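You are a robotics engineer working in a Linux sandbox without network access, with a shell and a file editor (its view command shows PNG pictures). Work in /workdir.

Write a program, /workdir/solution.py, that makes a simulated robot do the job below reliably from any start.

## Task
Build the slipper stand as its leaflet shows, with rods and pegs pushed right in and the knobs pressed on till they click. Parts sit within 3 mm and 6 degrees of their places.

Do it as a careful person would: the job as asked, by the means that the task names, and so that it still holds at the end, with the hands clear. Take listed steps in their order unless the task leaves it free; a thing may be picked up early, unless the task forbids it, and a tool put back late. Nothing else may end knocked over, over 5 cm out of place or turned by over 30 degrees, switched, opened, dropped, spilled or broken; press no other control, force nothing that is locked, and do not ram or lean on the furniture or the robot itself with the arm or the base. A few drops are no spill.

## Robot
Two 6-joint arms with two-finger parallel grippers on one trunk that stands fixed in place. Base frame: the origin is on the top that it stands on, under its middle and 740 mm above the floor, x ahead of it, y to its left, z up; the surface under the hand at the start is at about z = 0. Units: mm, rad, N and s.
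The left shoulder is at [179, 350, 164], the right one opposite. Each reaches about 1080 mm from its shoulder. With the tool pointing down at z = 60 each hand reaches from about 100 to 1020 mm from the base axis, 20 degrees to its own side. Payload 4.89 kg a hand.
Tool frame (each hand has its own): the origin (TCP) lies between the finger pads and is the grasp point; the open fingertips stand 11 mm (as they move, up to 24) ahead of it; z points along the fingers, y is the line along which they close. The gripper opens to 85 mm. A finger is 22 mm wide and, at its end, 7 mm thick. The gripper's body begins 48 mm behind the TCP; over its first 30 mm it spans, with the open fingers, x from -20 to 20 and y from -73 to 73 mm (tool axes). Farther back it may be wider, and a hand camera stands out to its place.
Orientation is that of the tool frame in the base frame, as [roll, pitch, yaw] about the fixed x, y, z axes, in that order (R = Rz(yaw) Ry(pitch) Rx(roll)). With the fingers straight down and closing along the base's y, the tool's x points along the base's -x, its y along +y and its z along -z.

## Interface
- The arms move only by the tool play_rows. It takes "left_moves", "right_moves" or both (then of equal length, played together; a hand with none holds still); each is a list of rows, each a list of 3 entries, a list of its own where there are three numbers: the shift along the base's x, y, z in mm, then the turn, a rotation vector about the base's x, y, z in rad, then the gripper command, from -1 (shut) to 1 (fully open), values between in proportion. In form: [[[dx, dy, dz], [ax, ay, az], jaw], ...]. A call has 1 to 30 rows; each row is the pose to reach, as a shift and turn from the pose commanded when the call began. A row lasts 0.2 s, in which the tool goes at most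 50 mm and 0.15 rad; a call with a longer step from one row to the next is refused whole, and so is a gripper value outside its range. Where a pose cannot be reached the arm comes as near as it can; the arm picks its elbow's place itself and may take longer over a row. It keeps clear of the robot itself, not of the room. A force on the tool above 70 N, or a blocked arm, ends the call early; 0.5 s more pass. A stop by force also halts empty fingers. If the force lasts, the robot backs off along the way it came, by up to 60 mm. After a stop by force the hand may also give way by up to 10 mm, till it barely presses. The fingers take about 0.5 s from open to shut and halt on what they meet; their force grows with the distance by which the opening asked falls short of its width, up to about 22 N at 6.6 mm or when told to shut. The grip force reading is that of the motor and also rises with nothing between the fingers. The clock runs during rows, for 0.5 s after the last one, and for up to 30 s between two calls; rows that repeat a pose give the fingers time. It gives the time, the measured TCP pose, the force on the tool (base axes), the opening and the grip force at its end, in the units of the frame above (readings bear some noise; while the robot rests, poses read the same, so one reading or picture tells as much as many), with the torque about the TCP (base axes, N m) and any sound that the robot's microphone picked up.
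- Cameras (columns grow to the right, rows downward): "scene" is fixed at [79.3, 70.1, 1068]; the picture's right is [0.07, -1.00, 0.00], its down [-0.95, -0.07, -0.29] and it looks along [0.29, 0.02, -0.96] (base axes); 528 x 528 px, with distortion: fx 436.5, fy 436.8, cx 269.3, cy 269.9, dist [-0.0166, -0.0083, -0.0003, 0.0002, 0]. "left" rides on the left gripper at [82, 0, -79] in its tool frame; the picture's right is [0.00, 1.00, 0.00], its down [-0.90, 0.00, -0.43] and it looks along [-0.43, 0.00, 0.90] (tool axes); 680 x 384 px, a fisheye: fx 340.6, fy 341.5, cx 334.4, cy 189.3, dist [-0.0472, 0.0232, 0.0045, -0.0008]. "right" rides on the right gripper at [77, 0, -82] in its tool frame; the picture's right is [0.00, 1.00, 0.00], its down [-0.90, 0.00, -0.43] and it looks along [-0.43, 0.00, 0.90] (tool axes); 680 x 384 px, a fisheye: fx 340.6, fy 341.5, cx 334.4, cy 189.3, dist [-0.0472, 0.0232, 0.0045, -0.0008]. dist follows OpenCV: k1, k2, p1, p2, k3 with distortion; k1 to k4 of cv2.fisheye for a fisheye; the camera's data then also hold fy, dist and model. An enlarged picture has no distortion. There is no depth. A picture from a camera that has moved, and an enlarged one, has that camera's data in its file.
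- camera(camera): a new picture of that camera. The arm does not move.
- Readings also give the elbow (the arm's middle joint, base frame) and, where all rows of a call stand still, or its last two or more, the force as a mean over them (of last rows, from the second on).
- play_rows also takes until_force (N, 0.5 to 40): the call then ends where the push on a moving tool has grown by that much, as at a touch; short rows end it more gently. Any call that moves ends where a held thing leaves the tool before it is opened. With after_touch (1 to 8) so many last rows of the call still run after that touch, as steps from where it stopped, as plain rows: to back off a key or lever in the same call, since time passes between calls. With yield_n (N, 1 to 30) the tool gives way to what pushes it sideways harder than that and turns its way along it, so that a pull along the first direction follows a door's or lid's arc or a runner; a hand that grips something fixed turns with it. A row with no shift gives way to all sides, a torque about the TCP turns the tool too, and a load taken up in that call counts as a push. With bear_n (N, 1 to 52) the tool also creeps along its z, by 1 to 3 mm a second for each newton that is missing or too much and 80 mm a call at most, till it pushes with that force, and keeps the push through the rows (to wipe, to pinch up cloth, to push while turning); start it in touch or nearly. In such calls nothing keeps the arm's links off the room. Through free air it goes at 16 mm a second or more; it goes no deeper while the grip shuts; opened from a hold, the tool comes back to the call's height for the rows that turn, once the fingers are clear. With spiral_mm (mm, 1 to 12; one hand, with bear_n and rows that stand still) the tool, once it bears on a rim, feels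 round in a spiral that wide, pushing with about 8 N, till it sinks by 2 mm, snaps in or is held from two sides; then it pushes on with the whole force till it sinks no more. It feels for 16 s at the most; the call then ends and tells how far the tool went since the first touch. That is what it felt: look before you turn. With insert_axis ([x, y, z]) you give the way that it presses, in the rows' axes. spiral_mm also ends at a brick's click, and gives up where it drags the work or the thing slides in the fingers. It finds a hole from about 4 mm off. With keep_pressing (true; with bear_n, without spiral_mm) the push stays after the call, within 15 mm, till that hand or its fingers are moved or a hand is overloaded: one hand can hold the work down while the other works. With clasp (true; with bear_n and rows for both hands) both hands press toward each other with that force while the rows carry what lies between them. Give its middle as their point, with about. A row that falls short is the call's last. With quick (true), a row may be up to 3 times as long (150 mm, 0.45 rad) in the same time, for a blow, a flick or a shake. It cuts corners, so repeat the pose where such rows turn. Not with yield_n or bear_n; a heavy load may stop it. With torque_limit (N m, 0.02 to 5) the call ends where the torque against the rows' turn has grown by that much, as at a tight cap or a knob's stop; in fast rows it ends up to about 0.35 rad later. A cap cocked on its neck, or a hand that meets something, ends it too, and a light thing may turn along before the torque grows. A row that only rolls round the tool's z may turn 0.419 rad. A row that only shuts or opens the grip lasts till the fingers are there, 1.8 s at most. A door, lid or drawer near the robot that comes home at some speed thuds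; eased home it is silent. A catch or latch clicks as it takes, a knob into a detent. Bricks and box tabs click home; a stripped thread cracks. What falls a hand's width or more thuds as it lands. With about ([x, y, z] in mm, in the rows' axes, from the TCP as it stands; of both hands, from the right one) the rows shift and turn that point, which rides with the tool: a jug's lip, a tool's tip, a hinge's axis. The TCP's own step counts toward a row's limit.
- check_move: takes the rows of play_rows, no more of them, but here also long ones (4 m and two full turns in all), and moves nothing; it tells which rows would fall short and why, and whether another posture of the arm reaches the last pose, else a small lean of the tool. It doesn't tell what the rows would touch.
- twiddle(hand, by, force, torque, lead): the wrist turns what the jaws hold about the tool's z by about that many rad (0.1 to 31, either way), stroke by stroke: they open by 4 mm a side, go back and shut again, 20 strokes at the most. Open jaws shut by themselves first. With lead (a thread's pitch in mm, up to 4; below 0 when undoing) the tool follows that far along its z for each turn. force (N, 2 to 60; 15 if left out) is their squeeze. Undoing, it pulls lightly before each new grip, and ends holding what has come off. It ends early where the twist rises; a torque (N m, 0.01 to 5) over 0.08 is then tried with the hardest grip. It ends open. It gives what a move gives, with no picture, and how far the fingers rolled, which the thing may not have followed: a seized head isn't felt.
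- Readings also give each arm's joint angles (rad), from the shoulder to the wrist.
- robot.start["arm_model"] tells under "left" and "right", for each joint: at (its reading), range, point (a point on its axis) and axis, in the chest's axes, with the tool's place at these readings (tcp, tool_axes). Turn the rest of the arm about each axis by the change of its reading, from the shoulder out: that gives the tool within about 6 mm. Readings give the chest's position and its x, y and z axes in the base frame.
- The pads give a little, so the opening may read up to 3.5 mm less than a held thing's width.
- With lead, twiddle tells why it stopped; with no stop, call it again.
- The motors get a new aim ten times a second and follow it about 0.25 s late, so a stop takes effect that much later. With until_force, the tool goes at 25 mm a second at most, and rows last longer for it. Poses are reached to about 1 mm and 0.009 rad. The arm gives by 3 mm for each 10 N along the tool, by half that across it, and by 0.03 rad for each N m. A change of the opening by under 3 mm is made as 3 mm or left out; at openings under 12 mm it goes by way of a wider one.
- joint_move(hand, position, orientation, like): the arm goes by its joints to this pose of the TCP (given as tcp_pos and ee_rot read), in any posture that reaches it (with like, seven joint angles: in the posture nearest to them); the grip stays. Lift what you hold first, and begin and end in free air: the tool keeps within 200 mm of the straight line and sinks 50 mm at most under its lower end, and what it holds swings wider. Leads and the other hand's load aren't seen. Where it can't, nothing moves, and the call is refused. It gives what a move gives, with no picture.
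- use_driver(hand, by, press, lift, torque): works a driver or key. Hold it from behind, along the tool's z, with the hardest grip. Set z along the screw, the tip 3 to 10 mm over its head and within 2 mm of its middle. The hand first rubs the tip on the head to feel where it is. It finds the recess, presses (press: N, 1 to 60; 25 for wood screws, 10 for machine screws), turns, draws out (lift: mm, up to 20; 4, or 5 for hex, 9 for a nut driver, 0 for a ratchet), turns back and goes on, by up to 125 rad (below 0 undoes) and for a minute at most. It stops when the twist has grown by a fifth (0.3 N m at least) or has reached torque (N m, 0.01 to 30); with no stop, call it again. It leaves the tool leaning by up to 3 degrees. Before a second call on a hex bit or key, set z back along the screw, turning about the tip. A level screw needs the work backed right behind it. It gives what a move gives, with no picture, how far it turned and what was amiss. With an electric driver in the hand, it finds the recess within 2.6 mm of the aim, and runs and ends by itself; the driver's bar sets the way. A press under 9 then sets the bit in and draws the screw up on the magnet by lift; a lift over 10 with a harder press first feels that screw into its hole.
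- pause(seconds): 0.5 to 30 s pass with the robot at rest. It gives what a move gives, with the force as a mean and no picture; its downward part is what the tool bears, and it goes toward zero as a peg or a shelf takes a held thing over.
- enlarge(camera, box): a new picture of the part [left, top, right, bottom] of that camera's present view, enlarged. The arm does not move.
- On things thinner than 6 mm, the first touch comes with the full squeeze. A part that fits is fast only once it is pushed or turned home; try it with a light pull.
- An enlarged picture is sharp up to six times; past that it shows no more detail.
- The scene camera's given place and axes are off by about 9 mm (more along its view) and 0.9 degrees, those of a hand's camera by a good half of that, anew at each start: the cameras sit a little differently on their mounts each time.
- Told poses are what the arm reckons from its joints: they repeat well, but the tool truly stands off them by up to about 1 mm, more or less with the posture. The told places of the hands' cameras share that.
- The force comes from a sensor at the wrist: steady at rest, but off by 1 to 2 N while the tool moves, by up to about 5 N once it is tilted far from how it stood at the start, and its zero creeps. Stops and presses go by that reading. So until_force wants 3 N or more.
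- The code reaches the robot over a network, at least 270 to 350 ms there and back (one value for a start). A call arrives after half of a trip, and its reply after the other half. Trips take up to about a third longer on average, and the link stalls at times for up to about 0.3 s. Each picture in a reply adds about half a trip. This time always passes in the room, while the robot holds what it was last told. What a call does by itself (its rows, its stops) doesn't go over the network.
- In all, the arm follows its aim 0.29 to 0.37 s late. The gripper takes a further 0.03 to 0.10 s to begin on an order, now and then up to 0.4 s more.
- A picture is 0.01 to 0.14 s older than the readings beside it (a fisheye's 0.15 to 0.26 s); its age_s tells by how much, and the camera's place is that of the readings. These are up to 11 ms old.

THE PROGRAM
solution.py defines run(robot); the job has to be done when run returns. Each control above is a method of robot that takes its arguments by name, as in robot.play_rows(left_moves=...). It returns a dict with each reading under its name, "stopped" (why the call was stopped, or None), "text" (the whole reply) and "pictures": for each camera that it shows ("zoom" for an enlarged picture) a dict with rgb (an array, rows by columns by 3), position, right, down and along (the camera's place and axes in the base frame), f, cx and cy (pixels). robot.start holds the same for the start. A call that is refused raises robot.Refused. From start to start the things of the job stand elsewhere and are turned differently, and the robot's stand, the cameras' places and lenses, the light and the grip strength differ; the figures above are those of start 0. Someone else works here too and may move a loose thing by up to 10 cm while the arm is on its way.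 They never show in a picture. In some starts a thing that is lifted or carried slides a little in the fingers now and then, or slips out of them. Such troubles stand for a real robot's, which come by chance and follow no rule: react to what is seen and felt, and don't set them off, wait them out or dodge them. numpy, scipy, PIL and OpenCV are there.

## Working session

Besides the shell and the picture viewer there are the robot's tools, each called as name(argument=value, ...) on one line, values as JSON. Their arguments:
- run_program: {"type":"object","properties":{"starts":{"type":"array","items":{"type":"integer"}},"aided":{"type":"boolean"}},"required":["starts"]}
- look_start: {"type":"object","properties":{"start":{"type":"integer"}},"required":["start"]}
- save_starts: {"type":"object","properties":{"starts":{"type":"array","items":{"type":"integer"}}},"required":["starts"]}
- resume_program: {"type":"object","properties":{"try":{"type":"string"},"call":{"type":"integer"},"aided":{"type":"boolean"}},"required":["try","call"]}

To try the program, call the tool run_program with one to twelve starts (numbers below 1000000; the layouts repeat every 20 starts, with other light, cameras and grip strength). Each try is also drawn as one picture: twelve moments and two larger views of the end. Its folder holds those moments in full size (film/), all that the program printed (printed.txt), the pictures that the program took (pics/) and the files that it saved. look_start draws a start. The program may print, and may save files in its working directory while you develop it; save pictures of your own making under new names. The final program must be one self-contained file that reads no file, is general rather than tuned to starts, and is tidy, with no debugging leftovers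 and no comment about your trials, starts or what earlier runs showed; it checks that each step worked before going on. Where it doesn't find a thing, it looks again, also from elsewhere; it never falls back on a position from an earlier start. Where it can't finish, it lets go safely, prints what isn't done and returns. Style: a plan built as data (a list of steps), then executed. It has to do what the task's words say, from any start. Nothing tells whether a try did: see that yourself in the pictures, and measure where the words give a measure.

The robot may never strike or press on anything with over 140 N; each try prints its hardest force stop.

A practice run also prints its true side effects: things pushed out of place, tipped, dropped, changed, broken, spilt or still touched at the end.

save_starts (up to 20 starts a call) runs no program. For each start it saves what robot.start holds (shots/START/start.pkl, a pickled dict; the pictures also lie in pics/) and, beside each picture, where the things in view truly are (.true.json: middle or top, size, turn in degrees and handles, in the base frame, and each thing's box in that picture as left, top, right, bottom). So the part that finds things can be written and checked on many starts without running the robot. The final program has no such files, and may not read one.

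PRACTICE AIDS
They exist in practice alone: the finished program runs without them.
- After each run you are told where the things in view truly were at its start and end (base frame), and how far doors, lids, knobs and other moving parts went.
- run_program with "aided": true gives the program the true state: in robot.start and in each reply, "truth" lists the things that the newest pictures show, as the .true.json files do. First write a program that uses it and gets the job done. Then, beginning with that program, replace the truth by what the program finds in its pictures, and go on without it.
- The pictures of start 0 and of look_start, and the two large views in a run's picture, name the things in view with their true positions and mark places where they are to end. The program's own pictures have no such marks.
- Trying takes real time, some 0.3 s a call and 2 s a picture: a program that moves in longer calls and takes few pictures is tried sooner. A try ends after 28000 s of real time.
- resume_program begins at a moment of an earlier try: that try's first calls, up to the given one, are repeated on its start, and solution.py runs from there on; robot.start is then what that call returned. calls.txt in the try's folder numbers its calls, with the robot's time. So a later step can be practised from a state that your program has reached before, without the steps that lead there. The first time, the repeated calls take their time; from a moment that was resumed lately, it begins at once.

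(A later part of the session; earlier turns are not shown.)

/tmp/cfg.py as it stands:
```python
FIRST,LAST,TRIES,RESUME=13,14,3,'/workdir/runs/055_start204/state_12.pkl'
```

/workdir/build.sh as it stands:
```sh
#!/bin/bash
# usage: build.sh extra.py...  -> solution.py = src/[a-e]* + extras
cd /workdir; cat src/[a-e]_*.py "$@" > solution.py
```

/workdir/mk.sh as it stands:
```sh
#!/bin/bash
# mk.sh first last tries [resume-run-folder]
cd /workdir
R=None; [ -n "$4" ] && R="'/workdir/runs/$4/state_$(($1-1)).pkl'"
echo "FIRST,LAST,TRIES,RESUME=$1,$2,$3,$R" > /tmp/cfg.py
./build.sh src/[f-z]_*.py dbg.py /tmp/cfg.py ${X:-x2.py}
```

run_program(starts=[321,322,323,325,327,328,329,331,334,336,337,338])

```text
start 321: the program ran to its end; ended at 1064 s after 588 calls; force stops 1, the hardest at 70 N; side effects: none; picture: runs/070_start321/film.png
truly, at the start (base frame, mm): slipper stand base middle [236.0, 58.0, 12.0], turned -25.0 degrees; heel plate middle [409.0, 282.0, 20.0], turned -87.0 degrees; cross rail middle [425.0, -204.0, 19.0], turned -72.0 degrees; slipper sign middle [487.0, -224.0, 22.0], turned -87.0 degrees; side board middle [393.0, 454.0, 86.0], turned -87.0 degrees; brass rod middle [310.0, -297.0, 22.0], turned 3.0 degrees; locking peg middle [285.0, 255.0, 22.0], turned -176.0 degrees; side board middle [397.0, 394.0, 86.0], turned -87.0 degrees; brass rod middle [355.0, -294.0, 22.0], turned 3.0 degrees; locking peg middle [495.0, -364.0, 22.0], turned -169.0 degrees; rod knob middle [276.0, 417.0, 22.0], turned 4.0 degrees; rod knob middle [280.0, 348.0, 22.0], turned 4.0 degrees; slipper stand leaflet middle [605.0, 39.0, 133.0], turned -87.0 degrees; rod tray middle [402.0, -289.0, 10.0], turned -87.0 degrees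; board tray middle [365.0, 340.0, 11.0], turned -87.0 degrees; blue plug middle [571.0, -697.0, 8.0], turned -90.0 degrees
truly, at the end (base frame, mm): slipper stand base middle [403.0, 28.0, 12.0], turned -89.0 degrees; heel plate middle [402.0, 27.0, 33.0], turned -89.0 degrees; cross rail middle [403.0, 28.0, 141.0], turned -89.0 degrees; slipper sign middle [403.0, 28.0, 155.0], turned -89.0 degrees; side board middle [402.0, 108.0, 88.0], turned -89.0 degrees; brass rod middle [349.0, 25.0, 115.0], turned 0.0 degrees; locking peg middle [403.0, 118.0, 152.0], turned -179.0 degrees; side board middle [403.0, -53.0, 88.0], turned -89.0 degrees; brass rod middle [457.0, 26.0, 115.0], turned 0.0 degrees; locking peg middle [404.0, -62.0, 152.0], turned 0.0 degrees; rod knob middle [349.0, 127.0, 115.0], turned -180.0 degrees; rod knob middle [457.0, 129.0, 115.0], turned -180.0 degrees; board tray middle [365.0, 340.0, 11.0], turned -87.0 degrees; rod tray middle [402.0, -289.0, 10.0], turned -87.0 degrees; slipper stand leaflet middle [605.0, 39.0, 133.0], turned -87.0 degrees
cross rail: the right hand was stopped: stopped in row 4 (right hand): the held thing left the tool; the commanded pose is now the measured one
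The slipper stand is built.

start 322: the program ran to its end; ended at 990 s after 569 calls; force stops 0; side effects: none; picture: runs/070_start322/film.png
truly, at the start (base frame, mm): slipper stand base middle [200.0, 41.0, 12.0], turned 100.0 degrees; heel plate middle [458.0, 282.0, 20.0], turned -97.0 degrees; cross rail middle [371.0, -282.0, 20.0], turned -97.0 degrees; slipper sign middle [448.0, -230.0, 22.0], turned -97.0 degrees; side board middle [473.0, 453.0, 86.0], turned -97.0 degrees; brass rod middle [261.0, -272.0, 22.0], turned -7.0 degrees; locking peg middle [332.0, 276.0, 22.0], turned 174.0 degrees; side board middle [466.0, 394.0, 86.0], turned -97.0 degrees; brass rod middle [306.0, -277.0, 22.0], turned -6.0 degrees; locking peg middle [432.0, -369.0, 22.0], turned -178.0 degrees; rod knob middle [352.0, 438.0, 22.0], turned -6.0 degrees; rod knob middle [344.0, 368.0, 22.0], turned -6.0 degrees; slipper stand leaflet middle [610.0, 8.0, 133.0], turned -97.0 degrees; board tray middle [425.0, 346.0, 11.0], turned -97.0 degrees; rod tray middle [353.0, -280.0, 10.0], turned -97.0 degrees; blue plug middle [571.0, -697.0, 8.0], turned -90.0 degrees
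truly, at the end (base frame, mm): slipper stand base middle [396.0, 33.0, 12.0], turned -94.0 degrees; heel plate middle [396.0, 33.0, 33.0], turned -94.0 degrees; cross rail middle [396.0, 33.0, 141.0], turned -94.0 degrees; slipper sign middle [396.0, 33.0, 155.0], turned -94.0 degrees; side board middle [402.0, 114.0, 88.0], turned -94.0 degrees; brass rod middle [450.0, 27.0, 115.0], turned 176.0 degrees; locking peg middle [403.0, 122.0, 152.0], turned 176.0 degrees; side board middle [390.0, -47.0, 88.0], turned -94.0 degrees; brass rod middle [343.0, 35.0, 115.0], turned -4.0 degrees; locking peg middle [390.0, -57.0, 152.0], turned -4.0 degrees; rod knob middle [350.0, 137.0, 115.0], turned -4.0 degrees; rod knob middle [457.0, 130.0, 115.0], turned -4.0 degrees; board tray middle [426.0, 346.0, 11.0], turned -97.0 degrees; rod tray middle [353.0, -280.0, 10.0], turned -97.0 degrees
The slipper stand is built.

start 323: the program ran to its end; ended at 955 s after 560 calls; force stops 0; side effects: none; picture: runs/070_start323/film.png
truly, at the start (base frame, mm): slipper stand base middle [260.0, 59.0, 12.0], turned -166.0 degrees; heel plate middle [379.0, 336.0, 20.0], turned -88.0 degrees; cross rail middle [374.0, -235.0, 20.0], turned -88.0 degrees; slipper sign middle [443.0, -173.0, 22.0], turned -88.0 degrees; side board middle [369.0, 507.0, 86.0], turned -88.0 degrees; brass rod middle [264.0, -241.0, 22.0], turned 2.0 degrees; locking peg middle [255.0, 312.0, 22.0], turned -178.0 degrees; side board middle [371.0, 447.0, 86.0], turned -88.0 degrees; brass rod middle [309.0, -239.0, 22.0], turned 2.0 degrees; locking peg middle [447.0, -313.0, 22.0], turned -170.0 degrees; rod knob middle [251.0, 475.0, 22.0], turned 2.0 degrees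; rod knob middle [253.0, 404.0, 22.0], turned 2.0 degrees; slipper stand leaflet middle [569.0, 86.0, 133.0], turned -88.0 degrees; board tray middle [337.0, 394.0, 11.0], turned -88.0 degrees; rod tray middle [356.0, -235.0, 10.0], turned -88.0 degrees
truly, at the end (base frame, mm): slipper stand base middle [363.0, 84.0, 12.0], turned -87.0 degrees; heel plate middle [363.0, 84.0, 33.0], turned -87.0 degrees; cross rail middle [363.0, 84.0, 141.0], turned -87.0 degrees; slipper sign middle [363.0, 85.0, 155.0], turned -87.0 degrees; side board middle [359.0, 165.0, 88.0], turned -87.0 degrees; brass rod middle [310.0, 79.0, 115.0], turned 3.0 degrees; locking peg middle [359.0, 174.0, 152.0], turned 3.0 degrees; side board middle [367.0, 4.0, 88.0], turned -87.0 degrees; brass rod middle [418.0, 85.0, 115.0], turned 3.0 degrees; locking peg middle [368.0, -6.0, 152.0], turned -177.0 degrees; rod knob middle [305.0, 182.0, 115.0], turned -177.0 degrees; rod knob middle [412.0, 188.0, 115.0], turned -177.0 degrees; board tray middle [337.0, 394.0, 11.0], turned -88.0 degrees; rod tray middle [356.0, -235.0, 10.0], turned -88.0 degrees; slipper stand leaflet middle [569.0, 86.0, 133.0], turned -88.0 degrees
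The slipper stand is built.

start 325: the program ran to its end; ended at 1030 s after 587 calls; force stops 0; side effects: none; picture: runs/070_start325/film.png
truly, at the start (base frame, mm): slipper stand base middle [220.0, 78.0, 12.0], turned -74.0 degrees; heel plate middle [381.0, 322.0, 20.0], turned -93.0 degrees; cross rail middle [340.0, -333.0, 19.0], turned -92.0 degrees; slipper sign middle [398.0, -190.0, 22.0], turned -93.0 degrees; side board middle [387.0, 494.0, 86.0], turned -94.0 degrees; brass rod middle [214.0, -241.0, 22.0], turned -3.0 degrees; locking peg middle [255.0, 310.0, 22.0], turned 177.0 degrees; side board middle [383.0, 435.0, 86.0], turned -93.0 degrees; brass rod middle [259.0, -243.0, 22.0], turned -3.0 degrees; locking peg middle [390.0, -329.0, 22.0], turned -175.0 degrees; rod knob middle [266.0, 472.0, 22.0], turned -3.0 degrees; rod knob middle [262.0, 403.0, 22.0], turned -3.0 degrees; slipper stand leaflet middle [547.0, 57.0, 133.0], turned -93.0 degrees; rod tray middle [307.0, -244.0, 10.0], turned -93.0 degrees; board tray middle [345.0, 385.0, 11.0], turned -94.0 degrees
truly, at the end (base frame, mm): slipper stand base middle [332.0, 74.0, 12.0], turned -93.0 degrees; heel plate middle [332.0, 73.0, 33.0], turned -92.0 degrees; cross rail middle [333.0, 74.0, 141.0], turned -92.0 degrees; slipper sign middle [333.0, 75.0, 155.0], turned -93.0 degrees; side board middle [336.0, 155.0, 88.0], turned -92.0 degrees; brass rod middle [386.0, 69.0, 115.0], turned 177.0 degrees; locking peg middle [336.0, 164.0, 152.0], turned -2.0 degrees; side board middle [329.0, -7.0, 88.0], turned -92.0 degrees; brass rod middle [278.0, 73.0, 115.0], turned 178.0 degrees; locking peg middle [329.0, -16.0, 152.0], turned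 178.0 degrees; rod knob middle [282.0, 176.0, 115.0], turned 178.0 degrees; rod knob middle [390.0, 171.0, 115.0], turned 177.0 degrees; board tray middle [345.0, 385.0, 11.0], turned -94.0 degrees; rod tray middle [307.0, -244.0, 10.0], turned -93.0 degrees; slipper stand leaflet middle [547.0, 57.0, 133.0], turned -93.0 degrees
The slipper stand is built.

start 327: the program ran to its end; ended at 1008 s after 576 calls; force stops 0; side effects: none; picture: runs/070_start327/film.png
truly, at the start (base frame, mm): slipper stand base middle [276.0, 97.0, 12.0], turned 156.0 degrees; heel plate middle [378.0, 348.0, 20.0], turned -89.0 degrees; cross rail middle [366.0, -223.0, 20.0], turned -89.0 degrees; slipper sign middle [435.0, -162.0, 22.0], turned -89.0 degrees; side board middle [370.0, 519.0, 86.0], turned -89.0 degrees; brass rod middle [256.0, -227.0, 22.0], turned 1.0 degrees; locking peg middle [253.0, 325.0, 22.0], turned -178.0 degrees; side board middle [371.0, 459.0, 86.0], turned -89.0 degrees; brass rod middle [301.0, -226.0, 22.0], turned 1.0 degrees; locking peg middle [438.0, -301.0, 22.0], turned -171.0 degrees; rod knob middle [251.0, 488.0, 22.0], turned 1.0 degrees; rod knob middle [253.0, 418.0, 22.0], turned 1.0 degrees; board tray middle [337.0, 407.0, 11.0], turned -89.0 degrees; rod tray middle [348.0, -223.0, 10.0], turned -89.0 degrees; slipper stand leaflet middle [564.0, 96.0, 133.0], turned -89.0 degrees
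truly, at the end (base frame, mm): slipper stand base middle [362.0, 96.0, 12.0], turned -87.0 degrees; heel plate middle [363.0, 96.0, 33.0], turned -87.0 degrees; cross rail middle [362.0, 96.0, 141.0], turned -88.0 degrees; slipper sign middle [361.0, 97.0, 155.0], turned -88.0 degrees; side board middle [359.0, 177.0, 88.0], turned -87.0 degrees; brass rod middle [417.0, 96.0, 115.0], turned 2.0 degrees; locking peg middle [359.0, 186.0, 152.0], turned 2.0 degrees; side board middle [365.0, 16.0, 88.0], turned -87.0 degrees; brass rod middle [309.0, 92.0, 115.0], turned 2.0 degrees; locking peg middle [366.0, 6.0, 152.0], turned 2.0 degrees; rod knob middle [305.0, 195.0, 115.0], turned -178.0 degrees; rod knob middle [413.0, 199.0, 115.0], turned -178.0 degrees; board tray middle [337.0, 407.0, 11.0], turned -89.0 degrees; rod tray middle [348.0, -223.0, 10.0], turned -89.0 degrees; slipper stand leaflet middle [564.0, 96.0, 133.0], turned -89.0 degrees
The slipper stand is built.

start 328: the program ran to its end; ended at 1011 s after 555 calls; force stops 0; side effects: none; picture: runs/070_start328/film.png
truly, at the start (base frame, mm): slipper stand base middle [263.0, 92.0, 12.0], turned 21.0 degrees; heel plate middle [453.0, 352.0, 20.0], turned -95.0 degrees; cross rail middle [378.0, -214.0, 20.0], turned -95.0 degrees; slipper sign middle [453.0, -161.0, 22.0], turned -95.0 degrees; side board middle [464.0, 523.0, 86.0], turned -95.0 degrees; brass rod middle [268.0, -206.0, 22.0], turned -5.0 degrees; locking peg middle [327.0, 343.0, 22.0], turned 175.0 degrees; side board middle [459.0, 463.0, 86.0], turned -95.0 degrees; brass rod middle [313.0, -210.0, 22.0], turned -5.0 degrees; locking peg middle [440.0, -300.0, 22.0], turned -177.0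 degrees; rod knob middle [343.0, 505.0, 22.0], turned -5.0 degrees; rod knob middle [336.0, 435.0, 22.0], turned -5.0 degrees; board tray middle [419.0, 415.0, 11.0], turned -95.0 degrees; rod tray middle [360.0, -212.0, 10.0], turned -95.0 degrees; slipper stand leaflet middle [611.0, 81.0, 133.0], turned -95.0 degrees
truly, at the end (base frame, mm): slipper stand base middle [398.0, 99.0, 12.0], turned -96.0 degrees; heel plate middle [398.0, 100.0, 33.0], turned -95.0 degrees; cross rail middle [399.0, 99.0, 141.0], turned -96.0 degrees; slipper sign middle [399.0, 98.0, 155.0], turned -96.0 degrees; side board middle [406.0, 180.0, 88.0], turned -96.0 degrees; brass rod middle [451.0, 92.0, 115.0], turned -6.0 degrees; locking peg middle [408.0, 188.0, 152.0], turned 174.0 degrees; side board middle [390.0, 19.0, 88.0], turned -96.0 degrees; brass rod middle [343.0, 103.0, 115.0], turned -6.0 degrees; locking peg middle [389.0, 9.0, 152.0], turned 174.0 degrees; rod knob middle [354.0, 205.0, 115.0], turned -6.0 degrees; rod knob middle [461.0, 194.0, 115.0], turned -6.0 degrees; board tray middle [419.0, 415.0, 11.0], turned -95.0 degrees; rod tray middle [360.0, -212.0, 10.0], turned -95.0 degrees
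The slipper stand is built.

start 329: the program ran to its end; ended at 955 s after 583 calls; force stops 0; side effects: none; picture: runs/070_start329/film.png
truly, at the start (base frame, mm): slipper stand base middle [225.0, 122.0, 12.0], turned -42.0 degrees; heel plate middle [342.0, 364.0, 20.0], turned -91.0 degrees; cross rail middle [314.0, -206.0, 20.0], turned -91.0 degrees; slipper sign middle [384.0, -147.0, 22.0], turned -91.0 degrees; side board middle [339.0, 536.0, 86.0], turned -91.0 degrees; brass rod middle [203.0, -207.0, 22.0], turned -1.0 degrees; locking peg middle [217.0, 345.0, 22.0], turned 180.0 degrees; side board middle [339.0, 476.0, 86.0], turned -91.0 degrees; brass rod middle [248.0, -208.0, 22.0], turned -1.0 degrees; locking peg middle [383.0, -287.0, 22.0], turned -172.0 degrees; rod knob middle [220.0, 508.0, 22.0], turned 0.0 degrees; rod knob middle [219.0, 438.0, 22.0], turned 0.0 degrees; rod tray middle [296.0, -206.0, 10.0], turned -91.0 degrees; slipper stand leaflet middle [521.0, 107.0, 133.0], turned -91.0 degrees; board tray middle [303.0, 424.0, 11.0], turned -91.0 degrees
truly, at the end (base frame, mm): slipper stand base middle [311.0, 108.0, 12.0], turned -92.0 degrees; heel plate middle [311.0, 107.0, 33.0], turned -92.0 degrees; cross rail middle [311.0, 107.0, 141.0], turned -92.0 degrees; slipper sign middle [311.0, 107.0, 155.0], turned -92.0 degrees; side board middle [313.0, 189.0, 88.0], turned -92.0 degrees; brass rod middle [365.0, 103.0, 115.0], turned 178.0 degrees; locking peg middle [314.0, 197.0, 152.0], turned -2.0 degrees; side board middle [309.0, 27.0, 88.0], turned -92.0 degrees; brass rod middle [257.0, 107.0, 115.0], turned 178.0 degrees; locking peg middle [308.0, 17.0, 152.0],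 turned -2.0 degrees; rod knob middle [260.0, 210.0, 115.0], turned 178.0 degrees; rod knob middle [368.0, 206.0, 115.0], turned 178.0 degrees; board tray middle [303.0, 424.0, 11.0], turned -91.0 degrees; rod tray middle [296.0, -206.0, 10.0], turned -91.0 degrees; slipper stand leaflet middle [521.0, 107.0, 133.0], turned -91.0 degrees
The slipper stand is built.

start 331: the program ran to its end; ended at 1055 s after 583 calls; force stops 0; side effects: none; picture: runs/070_start331/film.png
truly, at the start (base frame, mm): slipper stand base middle [233.0, 54.0, 12.0], turned -134.0 degrees; heel plate middle [423.0, 324.0, 20.0], turned -90.0 degrees; cross rail middle [398.0, -246.0, 20.0], turned -90.0 degrees; slipper sign middle [469.0, -187.0, 22.0], turned -90.0 degrees; side board middle [419.0, 496.0, 86.0], turned -90.0 degrees; brass rod middle [288.0, -248.0, 22.0], turned 0.0 degrees; locking peg middle [298.0, 304.0, 22.0], turned -180.0 degrees; side board middle [419.0, 436.0, 86.0], turned -90.0 degrees; brass rod middle [333.0, -248.0, 22.0], turned 0.0 degrees; locking peg middle [468.0, -327.0, 22.0], turned -172.0 degrees; rod knob middle [300.0, 467.0, 22.0], turned 0.0 degrees; rod knob middle [300.0, 397.0, 22.0], turned 0.0 degrees; slipper stand leaflet middle [604.0, 68.0, 133.0], turned -90.0 degrees; rod tray middle [380.0, -246.0, 10.0], turned -90.0 degrees; board tray middle [383.0, 384.0, 11.0], turned -90.0 degrees
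truly, at the end (base frame, mm): slipper stand base middle [381.0, 72.0, 12.0], turned -91.0 degrees; heel plate middle [381.0, 71.0, 33.0], turned -91.0 degrees; cross rail middle [380.0, 71.0, 141.0], turned -91.0 degrees; slipper sign middle [380.0, 71.0, 155.0], turned -91.0 degrees; side board middle [382.0, 153.0, 88.0], turned -91.0 degrees; brass rod middle [435.0, 68.0, 115.0], turned -1.0 degrees; locking peg middle [382.0, 161.0, 152.0], turned 179.0 degrees; side board middle [379.0, -9.0, 88.0], turned -91.0 degrees; brass rod middle [326.0, 70.0, 115.0], turned -2.0 degrees; locking peg middle [379.0, -19.0, 152.0], turned -1.0 degrees; rod knob middle [329.0, 173.0, 115.0], turned 179.0 degrees; rod knob middle [437.0, 171.0, 115.0], turned 179.0 degrees; board tray middle [384.0, 384.0, 11.0], turned -90.0 degrees; rod tray middle [380.0, -246.0, 10.0], turned -90.0 degrees
heel plate: the heel plate is not where it was
The slipper stand is built.

start 334: the program ran to its end; ended at 1024 s after 626 calls; force stops 0; side effects: none; picture: runs/070_start334/film.png
truly, at the start (base frame, mm): slipper stand base middle [186.0, -14.0, 12.0], turned -102.0 degrees; heel plate middle [313.0, 254.0, 20.0], turned -90.0 degrees; cross rail middle [319.0, -295.0, 19.0], turned 90.0 degrees; slipper sign middle [361.0, -256.0, 22.0], turned -90.0 degrees; side board middle [307.0, 427.0, 86.0], turned -90.0 degrees; brass rod middle [180.0, -318.0, 22.0], turned 0.0 degrees; locking peg middle [188.0, 234.0, 22.0], turned -179.0 degrees; side board middle [307.0, 366.0, 86.0], turned -90.0 degrees; brass rod middle [225.0, -318.0, 22.0], turned 0.0 degrees; locking peg middle [361.0, -396.0, 22.0], turned -172.0 degrees; rod knob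 middle [188.0, 397.0, 22.0], turned 0.0 degrees; rod knob middle [188.0, 327.0, 22.0], turned 0.0 degrees; slipper stand leaflet middle [495.0, 0.0, 133.0], turned -90.0 degrees; rod tray middle [273.0, -316.0, 10.0], turned -90.0 degrees
truly, at the end (base frame, mm): slipper stand base middle [281.0, 6.0, 12.0], turned -83.0 degrees; heel plate middle [282.0, 5.0, 33.0], turned -83.0 degrees; cross rail middle [282.0, 6.0, 141.0], turned 97.0 degrees; slipper sign middle [282.0, 7.0, 155.0], turned -83.0 degrees; side board middle [272.0, 87.0, 88.0], turned -83.0 degrees; brass rod middle [335.0, 10.0, 115.0], turned 7.0 degrees; locking peg middle [271.0, 96.0, 152.0], turned 7.0 degrees; side board middle [291.0, -74.0, 88.0], turned -83.0 degrees; brass rod middle [228.0, -3.0, 115.0], turned -173.0 degrees; locking peg middle [292.0, -83.0, 152.0], turned -174.0 degrees; rod knob middle [215.0, 99.0, 115.0], turned -173.0 degrees; rod knob middle [323.0, 112.0, 115.0], turned -173.0 degrees; board tray middle [272.0, 315.0, 11.0], turned -90.0 degrees; rod tray middle [273.0, -316.0, 10.0], turned -90.0 degrees; slipper stand leaflet middle [495.0, 0.0, 133.0], turned -90.0 degrees
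The slipper stand is built.

start 336: the program ran to its end; ended at 1014 s after 602 calls; force stops 0; side effects: none; picture: runs/070_start336/film.png
truly, at the start (base frame, mm): slipper stand base middle [221.0, 122.0, 12.0], turned 84.0 degrees; heel plate middle [361.0, 371.0, 20.0], turned -88.0 degrees; cross rail middle [363.0, -199.0, 20.0], turned -88.0 degrees; slipper sign middle [431.0, -136.0, 22.0], turned -88.0 degrees; side board middle [349.0, 543.0, 86.0], turned -88.0 degrees; brass rod middle [253.0, -206.0, 22.0], turned 2.0 degrees; locking peg middle [237.0, 346.0, 22.0], turned -177.0 degrees; side board middle [352.0, 483.0, 86.0], turned -88.0 degrees; brass rod middle [298.0, -204.0, 22.0], turned 2.0 degrees; locking peg middle [436.0, -276.0, 22.0], turned -169.0 degrees; rod knob middle [231.0, 509.0, 22.0], turned 3.0 degrees; rod knob middle [234.0, 439.0, 22.0], turned 3.0 degrees; rod tray middle [345.0, -200.0, 10.0], turned -88.0 degrees; board tray middle [319.0, 430.0, 11.0], turned -88.0 degrees; slipper stand leaflet middle [554.0, 124.0, 133.0], turned -88.0 degrees
truly, at the end (base frame, mm): slipper stand base middle [337.0, 118.0, 12.0], turned -87.0 degrees; heel plate middle [338.0, 119.0, 33.0], turned -87.0 degrees; cross rail middle [336.0, 117.0, 141.0], turned -87.0 degrees; slipper sign middle [336.0, 117.0, 155.0], turned -87.0 degrees; side board middle [332.0, 198.0, 88.0], turned -87.0 degrees; brass rod middle [283.0, 112.0, 115.0], turned 3.0 degrees; locking peg middle [333.0, 207.0, 152.0], turned 3.0 degrees; side board middle [341.0, 37.0, 88.0], turned -87.0 degrees; brass rod middle [390.0, 118.0, 115.0], turned 3.0 degrees; locking peg middle [341.0, 27.0, 152.0], turned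 2.0 degrees; rod knob middle [278.0, 214.0, 115.0], turned -177.0 degrees; rod knob middle [385.0, 220.0, 115.0], turned -177.0 degrees; board tray middle [319.0, 430.0, 11.0], turned -88.0 degrees; rod tray middle [345.0, -200.0, 10.0], turned -88.0 degrees; slipper stand leaflet middle [554.0, 124.0, 133.0], turned -88.0 degrees
The slipper stand is built.

start 337: the program ran to its end; ended at 1031 s after 560 calls; force stops 0; side effects: none; picture: runs/070_start337/film.png
truly, at the start (base frame, mm): slipper stand base middle [272.0, -3.0, 12.0], turned 12.0 degrees; heel plate middle [409.0, 257.0, 20.0], turned -86.0 degrees; cross rail middle [427.0, -313.0, 20.0], turned -86.0 degrees; slipper sign middle [493.0, -248.0, 22.0], turned -86.0 degrees; side board middle [391.0, 428.0, 86.0], turned -86.0 degrees; brass rod middle [317.0, -323.0, 22.0], turned 4.0 degrees; locking peg middle [285.0, 228.0, 22.0], turned -175.0 degrees; side board middle [396.0, 368.0, 86.0], turned -86.0 degrees; brass rod middle [362.0, -320.0, 22.0], turned 4.0 degrees; locking peg middle [502.0, -388.0, 22.0], turned -168.0 degrees; rod knob middle [275.0, 391.0, 22.0], turned 4.0 degrees; rod knob middle [280.0, 321.0, 22.0], turned 4.0 degrees; slipper stand leaflet middle [608.0, 16.0, 133.0], turned -86.0 degrees; rod tray middle [409.0, -314.0, 10.0], turned -86.0 degrees; blue plug middle [571.0, -747.0, 8.0], turned -90.0 degrees; board tray middle [364.0, 314.0, 11.0], turned -86.0 degrees
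truly, at the end (base frame, mm): slipper stand base middle [402.0, 4.0, 12.0], turned -89.0 degrees; heel plate middle [402.0, 4.0, 33.0], turned -89.0 degrees; cross rail middle [403.0, 4.0, 141.0], turned -90.0 degrees; slipper sign middle [403.0, 5.0, 155.0], turned -90.0 degrees; side board middle [402.0, 85.0, 88.0], turned -89.0 degrees; brass rod middle [349.0, 0.0, 115.0], turned 1.0 degrees; locking peg middle [402.0, 94.0, 152.0], turned -178.0 degrees; side board middle [404.0, -77.0, 88.0], turned -89.0 degrees; brass rod middle [456.0, 2.0, 115.0], turned 1.0 degrees; locking peg middle [403.0, -86.0, 152.0], turned 180.0 degrees; rod knob middle [347.0, 103.0, 115.0], turned -179.0 degrees; rod knob middle [454.0, 105.0, 115.0], turned -179.0 degrees; board tray middle [364.0, 314.0, 11.0], turned -86.0 degrees; rod tray middle [409.0, -314.0, 10.0], turned -86.0 degrees
The slipper stand is built.

start 338: the program ran to its end; ended at 971 s after 549 calls; force stops 0; side effects: none; picture: runs/070_start338/film.png
truly, at the start (base frame, mm): slipper stand base middle [305.0, 118.0, 12.0], turned -118.0 degrees; heel plate middle [438.0, 373.0, 20.0], turned -89.0 degrees; cross rail middle [432.0, -155.0, 20.0], turned -85.0 degrees; slipper sign middle [496.0, -136.0, 22.0], turned -89.0 degrees; side board middle [429.0, 545.0, 86.0], turned -89.0 degrees; brass rod middle [317.0, -202.0, 22.0], turned 1.0 degrees; locking peg middle [313.0, 351.0, 22.0], turned -178.0 degrees; side board middle [430.0, 485.0, 86.0], turned -89.0 degrees; brass rod middle [362.0, -201.0, 22.0], turned 1.0 degrees; locking peg middle [499.0, -276.0, 22.0], turned -171.0 degrees; rod knob middle [311.0, 513.0, 22.0], turned 1.0 degrees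; rod knob middle [312.0, 443.0, 22.0], turned 2.0 degrees; slipper stand leaflet middle [625.0, 122.0, 133.0], turned -89.0 degrees; rod tray middle [409.0, -198.0, 10.0], turned -89.0 degrees; board tray middle [396.0, 432.0, 11.0], turned -89.0 degrees
truly, at the end (base frame, mm): slipper stand base middle [413.0, 119.0, 12.0], turned -88.0 degrees; heel plate middle [413.0, 119.0, 33.0], turned -88.0 degrees; cross rail middle [412.0, 118.0, 141.0], turned -88.0 degrees; slipper sign middle [412.0, 117.0, 155.0], turned -88.0 degrees; side board middle [409.0, 199.0, 88.0], turned -88.0 degrees; brass rod middle [466.0, 118.0, 115.0], turned 2.0 degrees; locking peg middle [409.0, 208.0, 152.0], turned -178.0 degrees; side board middle [415.0, 37.0, 88.0], turned -88.0 degrees; brass rod middle [358.0, 114.0, 115.0], turned 2.0 degrees; locking peg middle [415.0, 28.0, 152.0], turned 2.0 degrees; rod knob middle [354.0, 217.0, 115.0], turned 2.0 degrees; rod knob middle [463.0, 220.0, 115.0], turned 2.0 degrees; board tray middle [396.0, 433.0, 11.0], turned -89.0 degrees; rod tray middle [409.0, -198.0, 10.0], turned -89.0 degrees
The slipper stand is built.
```

```bash
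cd /workdir; head -5 runs/070_start321/calls.txt | cut -c1-300; grep -n -iE "force|left the tool" runs/070_start321/calls.txt | grep -v until_force | cut -c1-300 | head; grep -n -iE "left the tool|stopped" runs/069_start318/calls.txt | cut -c1-250 | head -20
```

```text
1 2.6 s play_rows
2 4.7 s play_rows
3 6.4 s play_rows
4 6.7 s enlarge
5 11.4 s play_rows
```

View /workdir/runs/070_start321/film.png

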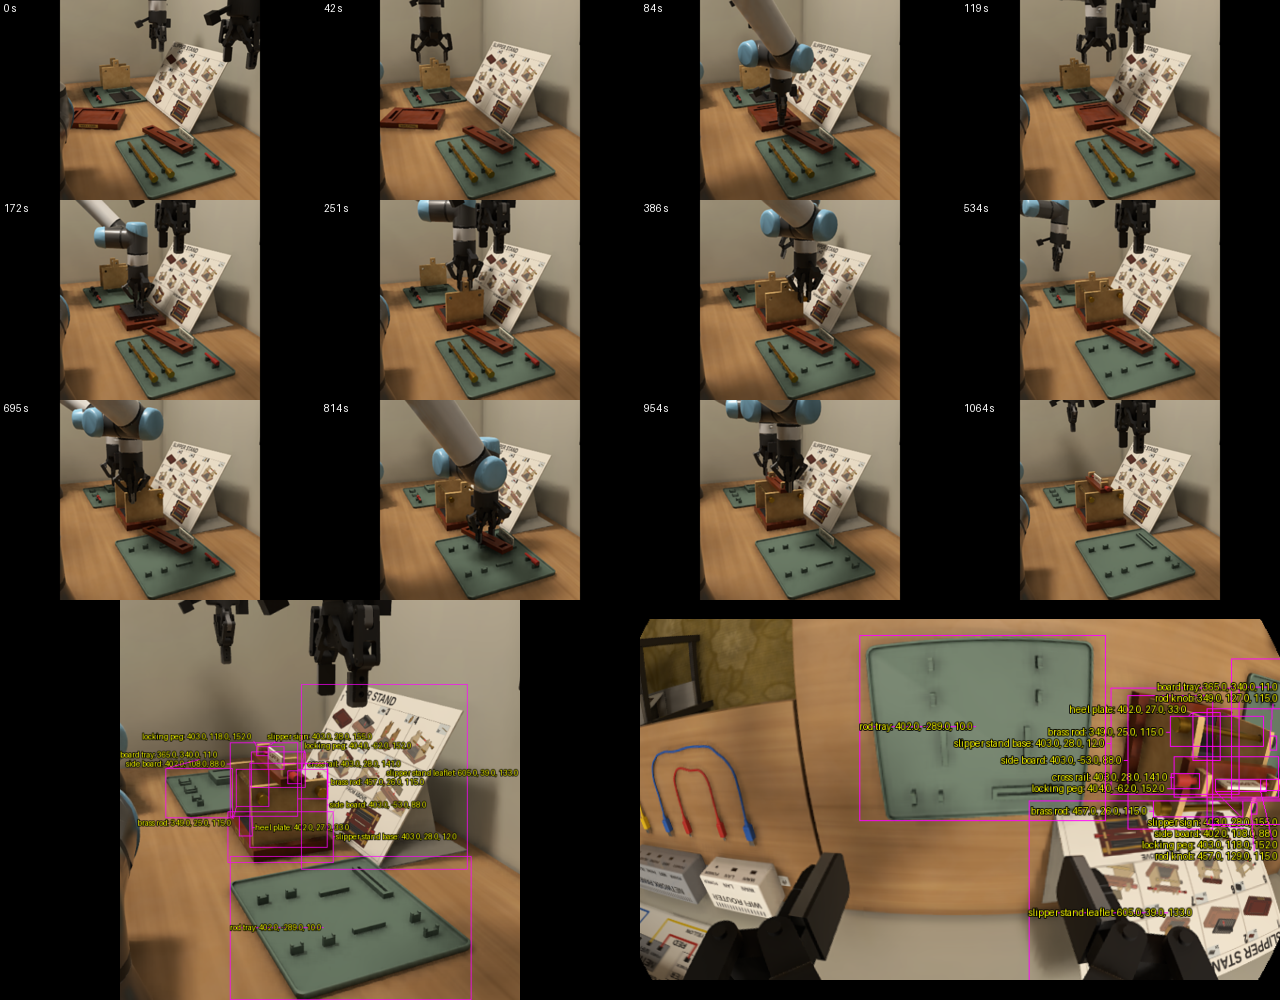

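```bash
cd /workdir && awk '$2>765 && $2<850' runs/070_start321/calls.txt | tr '\n' ';' | sed 's/ s / /g'; echo; ls runs/070_start321/pics | grep png | tr '\n' ' ' | cut -c1-3000
```

```text
424 766.3 play_rows;425 768.5 play_rows;426 768.9 enlarge;427 771.0 play_rows;428 772.7 play_rows;429 774.2 pause;430 775.5 pause;431 777.4 play_rows;432 780.4 play_rows;433 785.6 play_rows;434 786.9 joint_move;435 791.3 play_rows;436 794.2 play_rows;437 794.6 enlarge;438 798.7 play_rows;439 799.1 enlarge;440 801.5 play_rows;441 801.9 enlarge;442 802.8 check_move;443 807.0 play_rows;444 807.3 enlarge;445 808.8 play_rows;446 811.0 play_rows;447 811.4 enlarge;448 813.6 play_rows;449 815.4 play_rows;450 816.8 pause;451 820.1 play_rows;452 821.6 pause;453 821.9 enlarge;454 823.6 play_rows;455 824.1 enlarge;456 825.5 play_rows;457 826.7 play_rows;458 829.5 play_rows;459 831.3 play_rows;460 832.8 play_rows;461 834.1 joint_move;462 838.0 play_rows;463 838.4 enlarge;464 841.5 play_rows;465 841.9 enlarge;466 844.8 play_rows;467 845.2 enlarge;468 848.5 play_rows;469 849.0 enlarge;470 849.7 check_move;
000_left.png 000_right.png 000_scene.png 005_zoom.png 009_zoom.png 013_zoom.png 016_zoom.png 018_zoom.png 021_zoom.png 023_zoom.png 026_zoom.png 028_zoom.png 032_zoom.png 034_zoom.png 046_zoom.png 049_zoom.png 051_zoom.png 054_zoom.png 056_zoom.png 065_zoom.png 068_zoom.png 072_zoom.png 074_zoom.png 077_zoom.png 083_zoom.png 085_zoom.png 091_zoom.png 093_zoom.png 096_zoom.png 098_zoom.png 101_zoom.png 103_zoom.png 106_zoom.png 108_zoom.png 112_zoom.png 115_zoom.png 122_zoom.png 125_zoom.png 135_zoom.png 138_zoom.png 140_zoom.png 142_zoom.png 147_zoom.png 150_zoom.png 157_zoom.png 159_zoom.png 170_zoom.png 172_zoom.png 175_zoom.png 177_zoom.png 182_zoom.png 185_zoom.png 192_zoom.png 194_zoom.png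 204_zoom.png 207_zoom.png 209_zoom.png 211_zoom.png 215_zoom.png 218_zoom.png 225_zoom.png 227_zoom.png 229_zoom.png 231_zoom.png 233_zoom.png 235_zoom.png 244_zoom.png 247_zoom.png 259_zoom.png 261_zoom.png 263_zoom.png 265_zoom.png 269_zoom.png 272_zoom.png 278_zoom.png 280_zoom.png 283_zoom.png 285_zoom.png 287_zoom.png 289_zoom.png 298_zoom.png 300_zoom.png 312_zoom.png 315_zoom.png 317_zoom.png 319_zoom.png 324_zoom.png 327_zoom.png 339_zoom.png 341_zoom.png 343_zoom.png 346_zoom.png 349_zoom.png 359_zoom.png 361_zoom.png 380_zoom.png 382_zoom.png 384_zoom.png 386_zoom.png 392_zoom.png 395_zoom.png 406_zoom.png 408_zoom.png 411_zoom.png 414_zoom.png 417_zoom.png 426_zoom.png 428_zoom.png 448_zoom.png 451_zoom.png 464_zoom.png 466_zoom.png 468_zoom.png 470_zoom.png 473_zoom.png 476_zoom.png 488_zoom.png 490_zoom.png 492_zoom.png 495_zoom.png 498_zoom.png 505_zoom.png 507_zoom.png 515_zoom.png 517_zoom.png 519_zoom.png 521_zoom.png 524_zoom.png 528_zoom.png 537_zoom.png 539_zoom.png 555_zoom.png 558_zoom.png 560_zoom.png 562_zoom.png 565_zoom.png 568_zoom.png 577_zoom.png 579_zoom.png 595_zoom.png 613_zoom.png 615_zoom.png 617_zoom.png 619_zoom.png 622_zoom.png 625_zoom.png 631_zoom.png 633_zoom.png 641_zoom.png 643_zoom.png 
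```

```bash
cd /workdir && cp solution.py final_v10.py && cat > solution.py <<'EOF'
def run(robot):
    print(robot.start["text"])
EOF
```

```text
(no output)
```

resume_program(try="070_start321", call=427)

```text
start 321: the program ran to its end; ended at 771 s after 0 calls; force stops 1, the hardest at 70 N; side effects: stand rail is still touched; picture: runs/071_start321/film.png
truly, at the start (base frame, mm): slipper stand base middle [236.0, 58.0, 12.0], turned -25.0 degrees; heel plate middle [409.0, 282.0, 20.0], turned -87.0 degrees; cross rail middle [425.0, -204.0, 19.0], turned -72.0 degrees; slipper sign middle [487.0, -224.0, 22.0], turned -87.0 degrees; side board middle [393.0, 454.0, 86.0], turned -87.0 degrees; brass rod middle [310.0, -297.0, 22.0], turned 3.0 degrees; locking peg middle [285.0, 255.0, 22.0], turned -176.0 degrees; side board middle [397.0, 394.0, 86.0], turned -87.0 degrees; brass rod middle [355.0, -294.0, 22.0], turned 3.0 degrees; locking peg middle [495.0, -364.0, 22.0], turned -169.0 degrees; rod knob middle [276.0, 417.0, 22.0], turned 4.0 degrees; rod knob middle [280.0, 348.0, 22.0], turned 4.0 degrees; slipper stand leaflet middle [605.0, 39.0, 133.0], turned -87.0 degrees; rod tray middle [402.0, -289.0, 10.0], turned -87.0 degrees; board tray middle [365.0, 340.0, 11.0], turned -87.0 degrees; blue plug middle [571.0, -697.0, 8.0], turned -90.0 degrees
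truly, at the end (base frame, mm): slipper stand base middle [403.0, 28.0, 12.0], turned -89.0 degrees; heel plate middle [402.0, 27.0, 33.0], turned -89.0 degrees; cross rail middle [424.0, -204.0, 19.0], turned -72.0 degrees; slipper sign middle [487.0, -224.0, 22.0], turned -87.0 degrees; side board middle [402.0, 109.0, 88.0], turned -89.0 degrees; brass rod middle [349.0, 24.0, 115.0], turned 0.0 degrees; locking peg middle [285.0, 255.0, 22.0], turned -177.0 degrees; side board middle [403.0, -53.0, 88.0], turned -89.0 degrees; brass rod middle [457.0, 26.0, 115.0], turned 0.0 degrees; locking peg middle [495.0, -364.0, 22.0], turned -176.0 degrees; rod knob middle [349.0, 127.0, 115.0], turned -180.0 degrees; rod knob middle [457.0, 128.0, 115.0], turned -180.0 degrees; rod tray middle [402.0, -289.0, 10.0], turned -87.0 degrees; slipper stand leaflet middle [605.0, 39.0, 133.0], turned -87.0 degrees; board tray middle [365.0, 340.0, 11.0], turned -87.0 degrees
t: 771.0
left_tcp_pos: [380.9, 339.6, 330.3]
left_ee_rot: [3.14, 0.005, 3.14]
left_contact_force: [-0.1, -0.2, 0.8]
left_mean force: [0.22, -0.33, 0.7]
left_ft_torque: [0.03, -0.01, -0.02]
left_gripper_width: 85.3
left_finger_force: 0.1
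left_joint angles: [-0.171, -0.464, 0.0, 1.963, 1.506, 1.571, -0.173]
left_elbow: [-126.2, 381.0, 544.0]
right_tcp_pos: [424.7, -205.1, 35.0]
right_ee_rot: [-3.138, -0.002, -1.262]
right_contact_force: [-0.8, -0.1, 0.1]
right_mean force: [-0.64, -0.09, 0.39]
right_ft_torque: [0.03, -0.09, -0.01]
right_gripper_width: 43.9
right_finger_force: 31.9
right_joint angles: [0.211, 0.138, 0.0, 2.337, 2.48, 1.571, -1.67]
right_elbow: [115.9, -400.9, 585.0]
right joints allow a turn about the tool's z of: [4.712, -1.396]
chest position: [0.0, -0.3, 164.0]
chest axes: [[1.0, 0.0, 0.0], [0.0, 1.0, 0.0], [0.0, 0.0, 1.0]]
stops so far: 1, the hardest at 70 N
```

```bash
cd /workdir; cat > solution.py <<'EOF'
def run(robot):
    print(robot.start["text"].splitlines()[-1])
EOF
awk '$2<330' runs/070_start321/calls.txt | awk '{d=$2-p; p=$2; printf "%s %.1f %s;", $1, d, substr($4,1,2)}'
```

```text
1 2.6 pl;2 2.1 pl;3 1.7 pl;4 0.3 en;5 4.7 pl;6 1.9 pl;7 0.4 en;8 4.7 pl;9 3.1 pl;10 0.4 en;11 5.5 pl;12 0.4 en;13 2.6 pl;14 0.4 en;15 4.1 pl;16 0.5 en;17 4.0 pl;18 0.4 en;19 2.6 pl;20 0.4 en;21 2.8 pl;22 0.4 en;23 0.9 ch;24 1.6 pl;25 0.4 en;26 1.9 pl;27 0.4 en;28 1.5 pl;29 1.9 pl;30 1.9 pl;31 1.6 pl;32 1.3 jo;33 4.1 pl;34 1.2 jo;35 1.7 pl;36 1.3 jo;37 0.4 en;38 2.5 pl;39 0.4 en;40 2.6 pl;41 0.4 en;42 2.5 pl;43 0.6 en;44 2.5 pl;45 0.4 en;46 4.0 pl;47 1.3 jo;48 1.9 pl;49 1.3 jo;50 1.5 pl;51 1.2 jo;52 0.4 en;53 1.8 pl;54 1.2 jo;55 0.4 en;56 1.6 pl;57 1.2 jo;58 0.4 en;59 1.8 pl;60 0.4 en;61 1.6 pl;62 0.4 en;63 1.8 pl;64 1.8 pl;65 1.5 pl;66 1.8 pl;67 0.4 en;68 1.8 pl;69 0.4 en;70 3.6 pl;71 3.7 pl;72 1.4 pl;73 0.4 en;74 2.6 pl;75 0.4 en;76 4.0 pl;77 0.4 en;78 4.2 pl;79 0.3 en;80 2.7 pl;81 0.5 en;82 5.2 pl;83 0.4 en;84 3.4 pl;85 0.4 en;86 2.4 pl;87 0.4 en;88 0.8 ch;89 5.0 pl;90 0.3 en;91 1.5 pl;92 2.2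 pl;93 0.4 en;94 2.4 pl;95 1.8 pl;96 1.5 pa;97 3.8 pl;98 1.5 pa;99 0.5 en;100 1.7 pl;101 0.3 en;102 1.5 pl;103 1.3 pl;104 1.5 pl;105 6.9 pl;106 1.9 pl;107 1.5 pl;108 1.3 jo;109 4.4 pl;110 0.4 en;111 3.1 pl;112 0.4 en;113 3.0 pl;114 0.4 en;115 2.6 pl;116 0.4 en;117 0.8 ch;118 5.1 pl;119 1.4 pl;120 0.4 en;121 1.5 pl;122 2.3 pl;123 0.4 en;124 2.0 pl;125 1.9 pl;126 1.4 pa;127 3.5 pl;128 1.5 pa;129 0.5 en;130 1.6 pl;131 0.4 en;132 1.5 pl;133 1.3 pl;134 1.5 pl;135 19.0 pl;136 2.7 pl;137 1.4 pl;138 1.2 jo;139 3.9 pl;140 0.4 en;141 3.3 pl;142 0.4 en;143 3.1 pl;144 0.4 en;145 2.7 pl;146 0.3 en;147 1.1 ch;148 5.1 pl;149 1.6 pl;150 0.5 en;151 1.5 pl;152 2.2 pl;153 0.4 en;154 2.3 pl;155 1.8 pl;156 1.4 pa;157 3.2 pl;158 1.4 pa;159 0.4 en;160 1.8 pl;161 0.3 en;162 1.5 pl;163 1.3 pl;164 1.5 pl;165 3.9 pl;166 1.9 pl;167 1.4 pl;168 1.3 jo;169 3.9 pl;170 0.3 en;171 2.9 pl;172 1.8 pl;173 0.5 en;174 7.3 pl;175 0.4 en;176 2.4 pl;177 0.5 en;178 0.7 ch;
```

resume_program(try="070_start321", call=135)

```text
start 321: the program ran to its end; ended at 251 s after 0 calls; force stops 1, the hardest at 70 N; side effects: stand side1 is still touched; picture: runs/072_start321/film.png
truly, at the start (base frame, mm): slipper stand base middle [236.0, 58.0, 12.0], turned -25.0 degrees; heel plate middle [409.0, 282.0, 20.0], turned -87.0 degrees; cross rail middle [425.0, -204.0, 19.0], turned -72.0 degrees; slipper sign middle [487.0, -224.0, 22.0], turned -87.0 degrees; side board middle [393.0, 454.0, 86.0], turned -87.0 degrees; brass rod middle [310.0, -297.0, 22.0], turned 3.0 degrees; locking peg middle [285.0, 255.0, 22.0], turned -176.0 degrees; side board middle [397.0, 394.0, 86.0], turned -87.0 degrees; brass rod middle [355.0, -294.0, 22.0], turned 3.0 degrees; locking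 peg middle [495.0, -364.0, 22.0], turned -169.0 degrees; rod knob middle [276.0, 417.0, 22.0], turned 4.0 degrees; rod knob middle [280.0, 348.0, 22.0], turned 4.0 degrees; slipper stand leaflet middle [605.0, 39.0, 133.0], turned -87.0 degrees; rod tray middle [402.0, -289.0, 10.0], turned -87.0 degrees; board tray middle [365.0, 340.0, 11.0], turned -87.0 degrees; blue plug middle [571.0, -697.0, 8.0], turned -90.0 degrees
truly, at the end (base frame, mm): slipper stand base middle [403.0, 28.0, 12.0], turned -89.0 degrees; heel plate middle [402.0, 27.0, 33.0], turned -89.0 degrees; cross rail middle [425.0, -204.0, 19.0], turned -72.0 degrees; slipper sign middle [487.0, -224.0, 22.0], turned -87.0 degrees; side board middle [393.0, 454.0, 86.0], turned -87.0 degrees; brass rod middle [310.0, -297.0, 22.0], turned 3.0 degrees; locking peg middle [285.0, 255.0, 22.0], turned -176.0 degrees; side board middle [404.0, -53.0, 88.0], turned -89.0 degrees; brass rod middle [355.0, -294.0, 22.0], turned 3.0 degrees; locking peg middle [495.0, -364.0, 22.0], turned -169.0 degrees; rod knob middle [276.0, 417.0, 22.0], turned 4.0 degrees; rod knob middle [280.0, 348.0, 22.0], turned 4.0 degrees; slipper stand leaflet middle [605.0, 39.0, 133.0], turned -87.0 degrees; rod tray middle [402.0, -289.0, 10.0], turned -87.0 degrees; board tray middle [365.0, 340.0, 11.0], turned -87.0 degrees
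stops so far: 1, the hardest at 70 N
```

resume_program(try="070_start321", call=66)

```text
start 321: the program ran to its end; ended at 110 s after 0 calls; force stops 1, the hardest at 70 N; side effects: none; picture: runs/073_start321/film.png
truly, at the start (base frame, mm): slipper stand base middle [236.0, 58.0, 12.0], turned -25.0 degrees; heel plate middle [409.0, 282.0, 20.0], turned -87.0 degrees; cross rail middle [425.0, -204.0, 19.0], turned -72.0 degrees; slipper sign middle [487.0, -224.0, 22.0], turned -87.0 degrees; side board middle [393.0, 454.0, 86.0], turned -87.0 degrees; brass rod middle [310.0, -297.0, 22.0], turned 3.0 degrees; locking peg middle [285.0, 255.0, 22.0], turned -176.0 degrees; side board middle [397.0, 394.0, 86.0], turned -87.0 degrees; brass rod middle [355.0, -294.0, 22.0], turned 3.0 degrees; locking peg middle [495.0, -364.0, 22.0], turned -169.0 degrees; rod knob middle [276.0, 417.0, 22.0], turned 4.0 degrees; rod knob middle [280.0, 348.0, 22.0], turned 4.0 degrees; slipper stand leaflet middle [605.0, 39.0, 133.0], turned -87.0 degrees; rod tray middle [402.0, -289.0, 10.0], turned -87.0 degrees; board tray middle [365.0, 340.0, 11.0], turned -87.0 degrees; blue plug middle [571.0, -697.0, 8.0], turned -90.0 degrees
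truly, at the end (base frame, mm): slipper stand base middle [402.0, 28.0, 12.0], turned -89.0 degrees; heel plate middle [409.0, 282.0, 20.0], turned -87.0 degrees; cross rail middle [425.0, -204.0, 19.0], turned -72.0 degrees; slipper sign middle [487.0, -224.0, 22.0], turned -87.0 degrees; side board middle [393.0, 454.0, 86.0], turned -87.0 degrees; brass rod middle [310.0, -297.0, 22.0], turned 3.0 degrees; locking peg middle [285.0, 255.0, 22.0], turned -176.0 degrees; side board middle [397.0, 394.0, 86.0], turned -87.0 degrees; brass rod middle [355.0, -294.0, 22.0], turned 3.0 degrees; locking peg middle [495.0, -364.0, 22.0], turned -169.0 degrees; rod knob middle [276.0, 417.0, 22.0], turned 4.0 degrees; rod knob middle [280.0, 348.0, 22.0], turned 4.0 degrees; slipper stand leaflet middle [605.0, 39.0, 133.0], turned -87.0 degrees; board tray middle [365.0, 340.0, 11.0], turned -87.0 degrees; rod tray middle [402.0, -289.0, 10.0], turned -87.0 degrees
stops so far: 1, the hardest at 70 N
```

```bash
cd /workdir && ./mk.sh 0 0 3
```

```text
(no output)
```

run_program(starts=[321])

```text
start 321: the program ran to its end; ended at 125 s after 73 calls; force stops 0; side effects: none; picture: runs/074_start321/film.png
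truly, at the start (base frame, mm): slipper stand base middle [236.0, 58.0, 12.0], turned -25.0 degrees; heel plate middle [409.0, 282.0, 20.0], turned -87.0 degrees; cross rail middle [425.0, -204.0, 19.0], turned -72.0 degrees; slipper sign middle [487.0, -224.0, 22.0], turned -87.0 degrees; side board middle [393.0, 454.0, 86.0], turned -87.0 degrees; brass rod middle [310.0, -297.0, 22.0], turned 3.0 degrees; locking peg middle [285.0, 255.0, 22.0], turned -176.0 degrees; side board middle [397.0, 394.0, 86.0], turned -87.0 degrees; brass rod middle [355.0, -294.0, 22.0], turned 3.0 degrees; locking peg middle [495.0, -364.0, 22.0], turned -169.0 degrees; rod knob middle [276.0, 417.0, 22.0], turned 4.0 degrees; rod knob middle [280.0, 348.0, 22.0], turned 4.0 degrees; slipper stand leaflet middle [605.0, 39.0, 133.0], turned -87.0 degrees; rod tray middle [402.0, -289.0, 10.0], turned -87.0 degrees; board tray middle [365.0, 340.0, 11.0], turned -87.0 degrees; blue plug middle [571.0, -697.0, 8.0], turned -90.0 degrees
truly, at the end (base frame, mm): slipper stand base middle [402.0, 28.0, 12.0], turned -88.0 degrees; heel plate middle [409.0, 282.0, 20.0], turned -87.0 degrees; cross rail middle [425.0, -204.0, 19.0], turned -72.0 degrees; slipper sign middle [487.0, -224.0, 22.0], turned -87.0 degrees; side board middle [393.0, 454.0, 86.0], turned -87.0 degrees; brass rod middle [310.0, -297.0, 22.0], turned 3.0 degrees; locking peg middle [285.0, 255.0, 22.0], turned -176.0 degrees; side board middle [397.0, 394.0, 86.0], turned -87.0 degrees; brass rod middle [355.0, -294.0, 22.0], turned 3.0 degrees; locking peg middle [495.0, -364.0, 22.0], turned -169.0 degrees; rod knob middle [276.0, 417.0, 22.0], turned 4.0 degrees; rod knob middle [280.0, 348.0, 22.0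], turned 4.0 degrees; slipper stand leaflet middle [609.0, 38.0, 133.0], turned -87.0 degrees; rod tray middle [402.0, -289.0, 10.0], turned -87.0 degrees; board tray middle [365.0, 340.0, 11.0], turned -87.0 degrees
                                                                                                                                                                                                                                                                                                                                                                                                                                                                                                                                                                                                                                                                                                                                                                                                                                                                                                                                                                                                                                                                                                                                                                                                                                                                                                                                                                                                                                                                                                                                                                                                                                                                                                                                                                                                                                                                                                                                                                                                                                                                                                                                                                                                                                                                      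                                                                                                                                                                                                                                                                                                                          
[]
```

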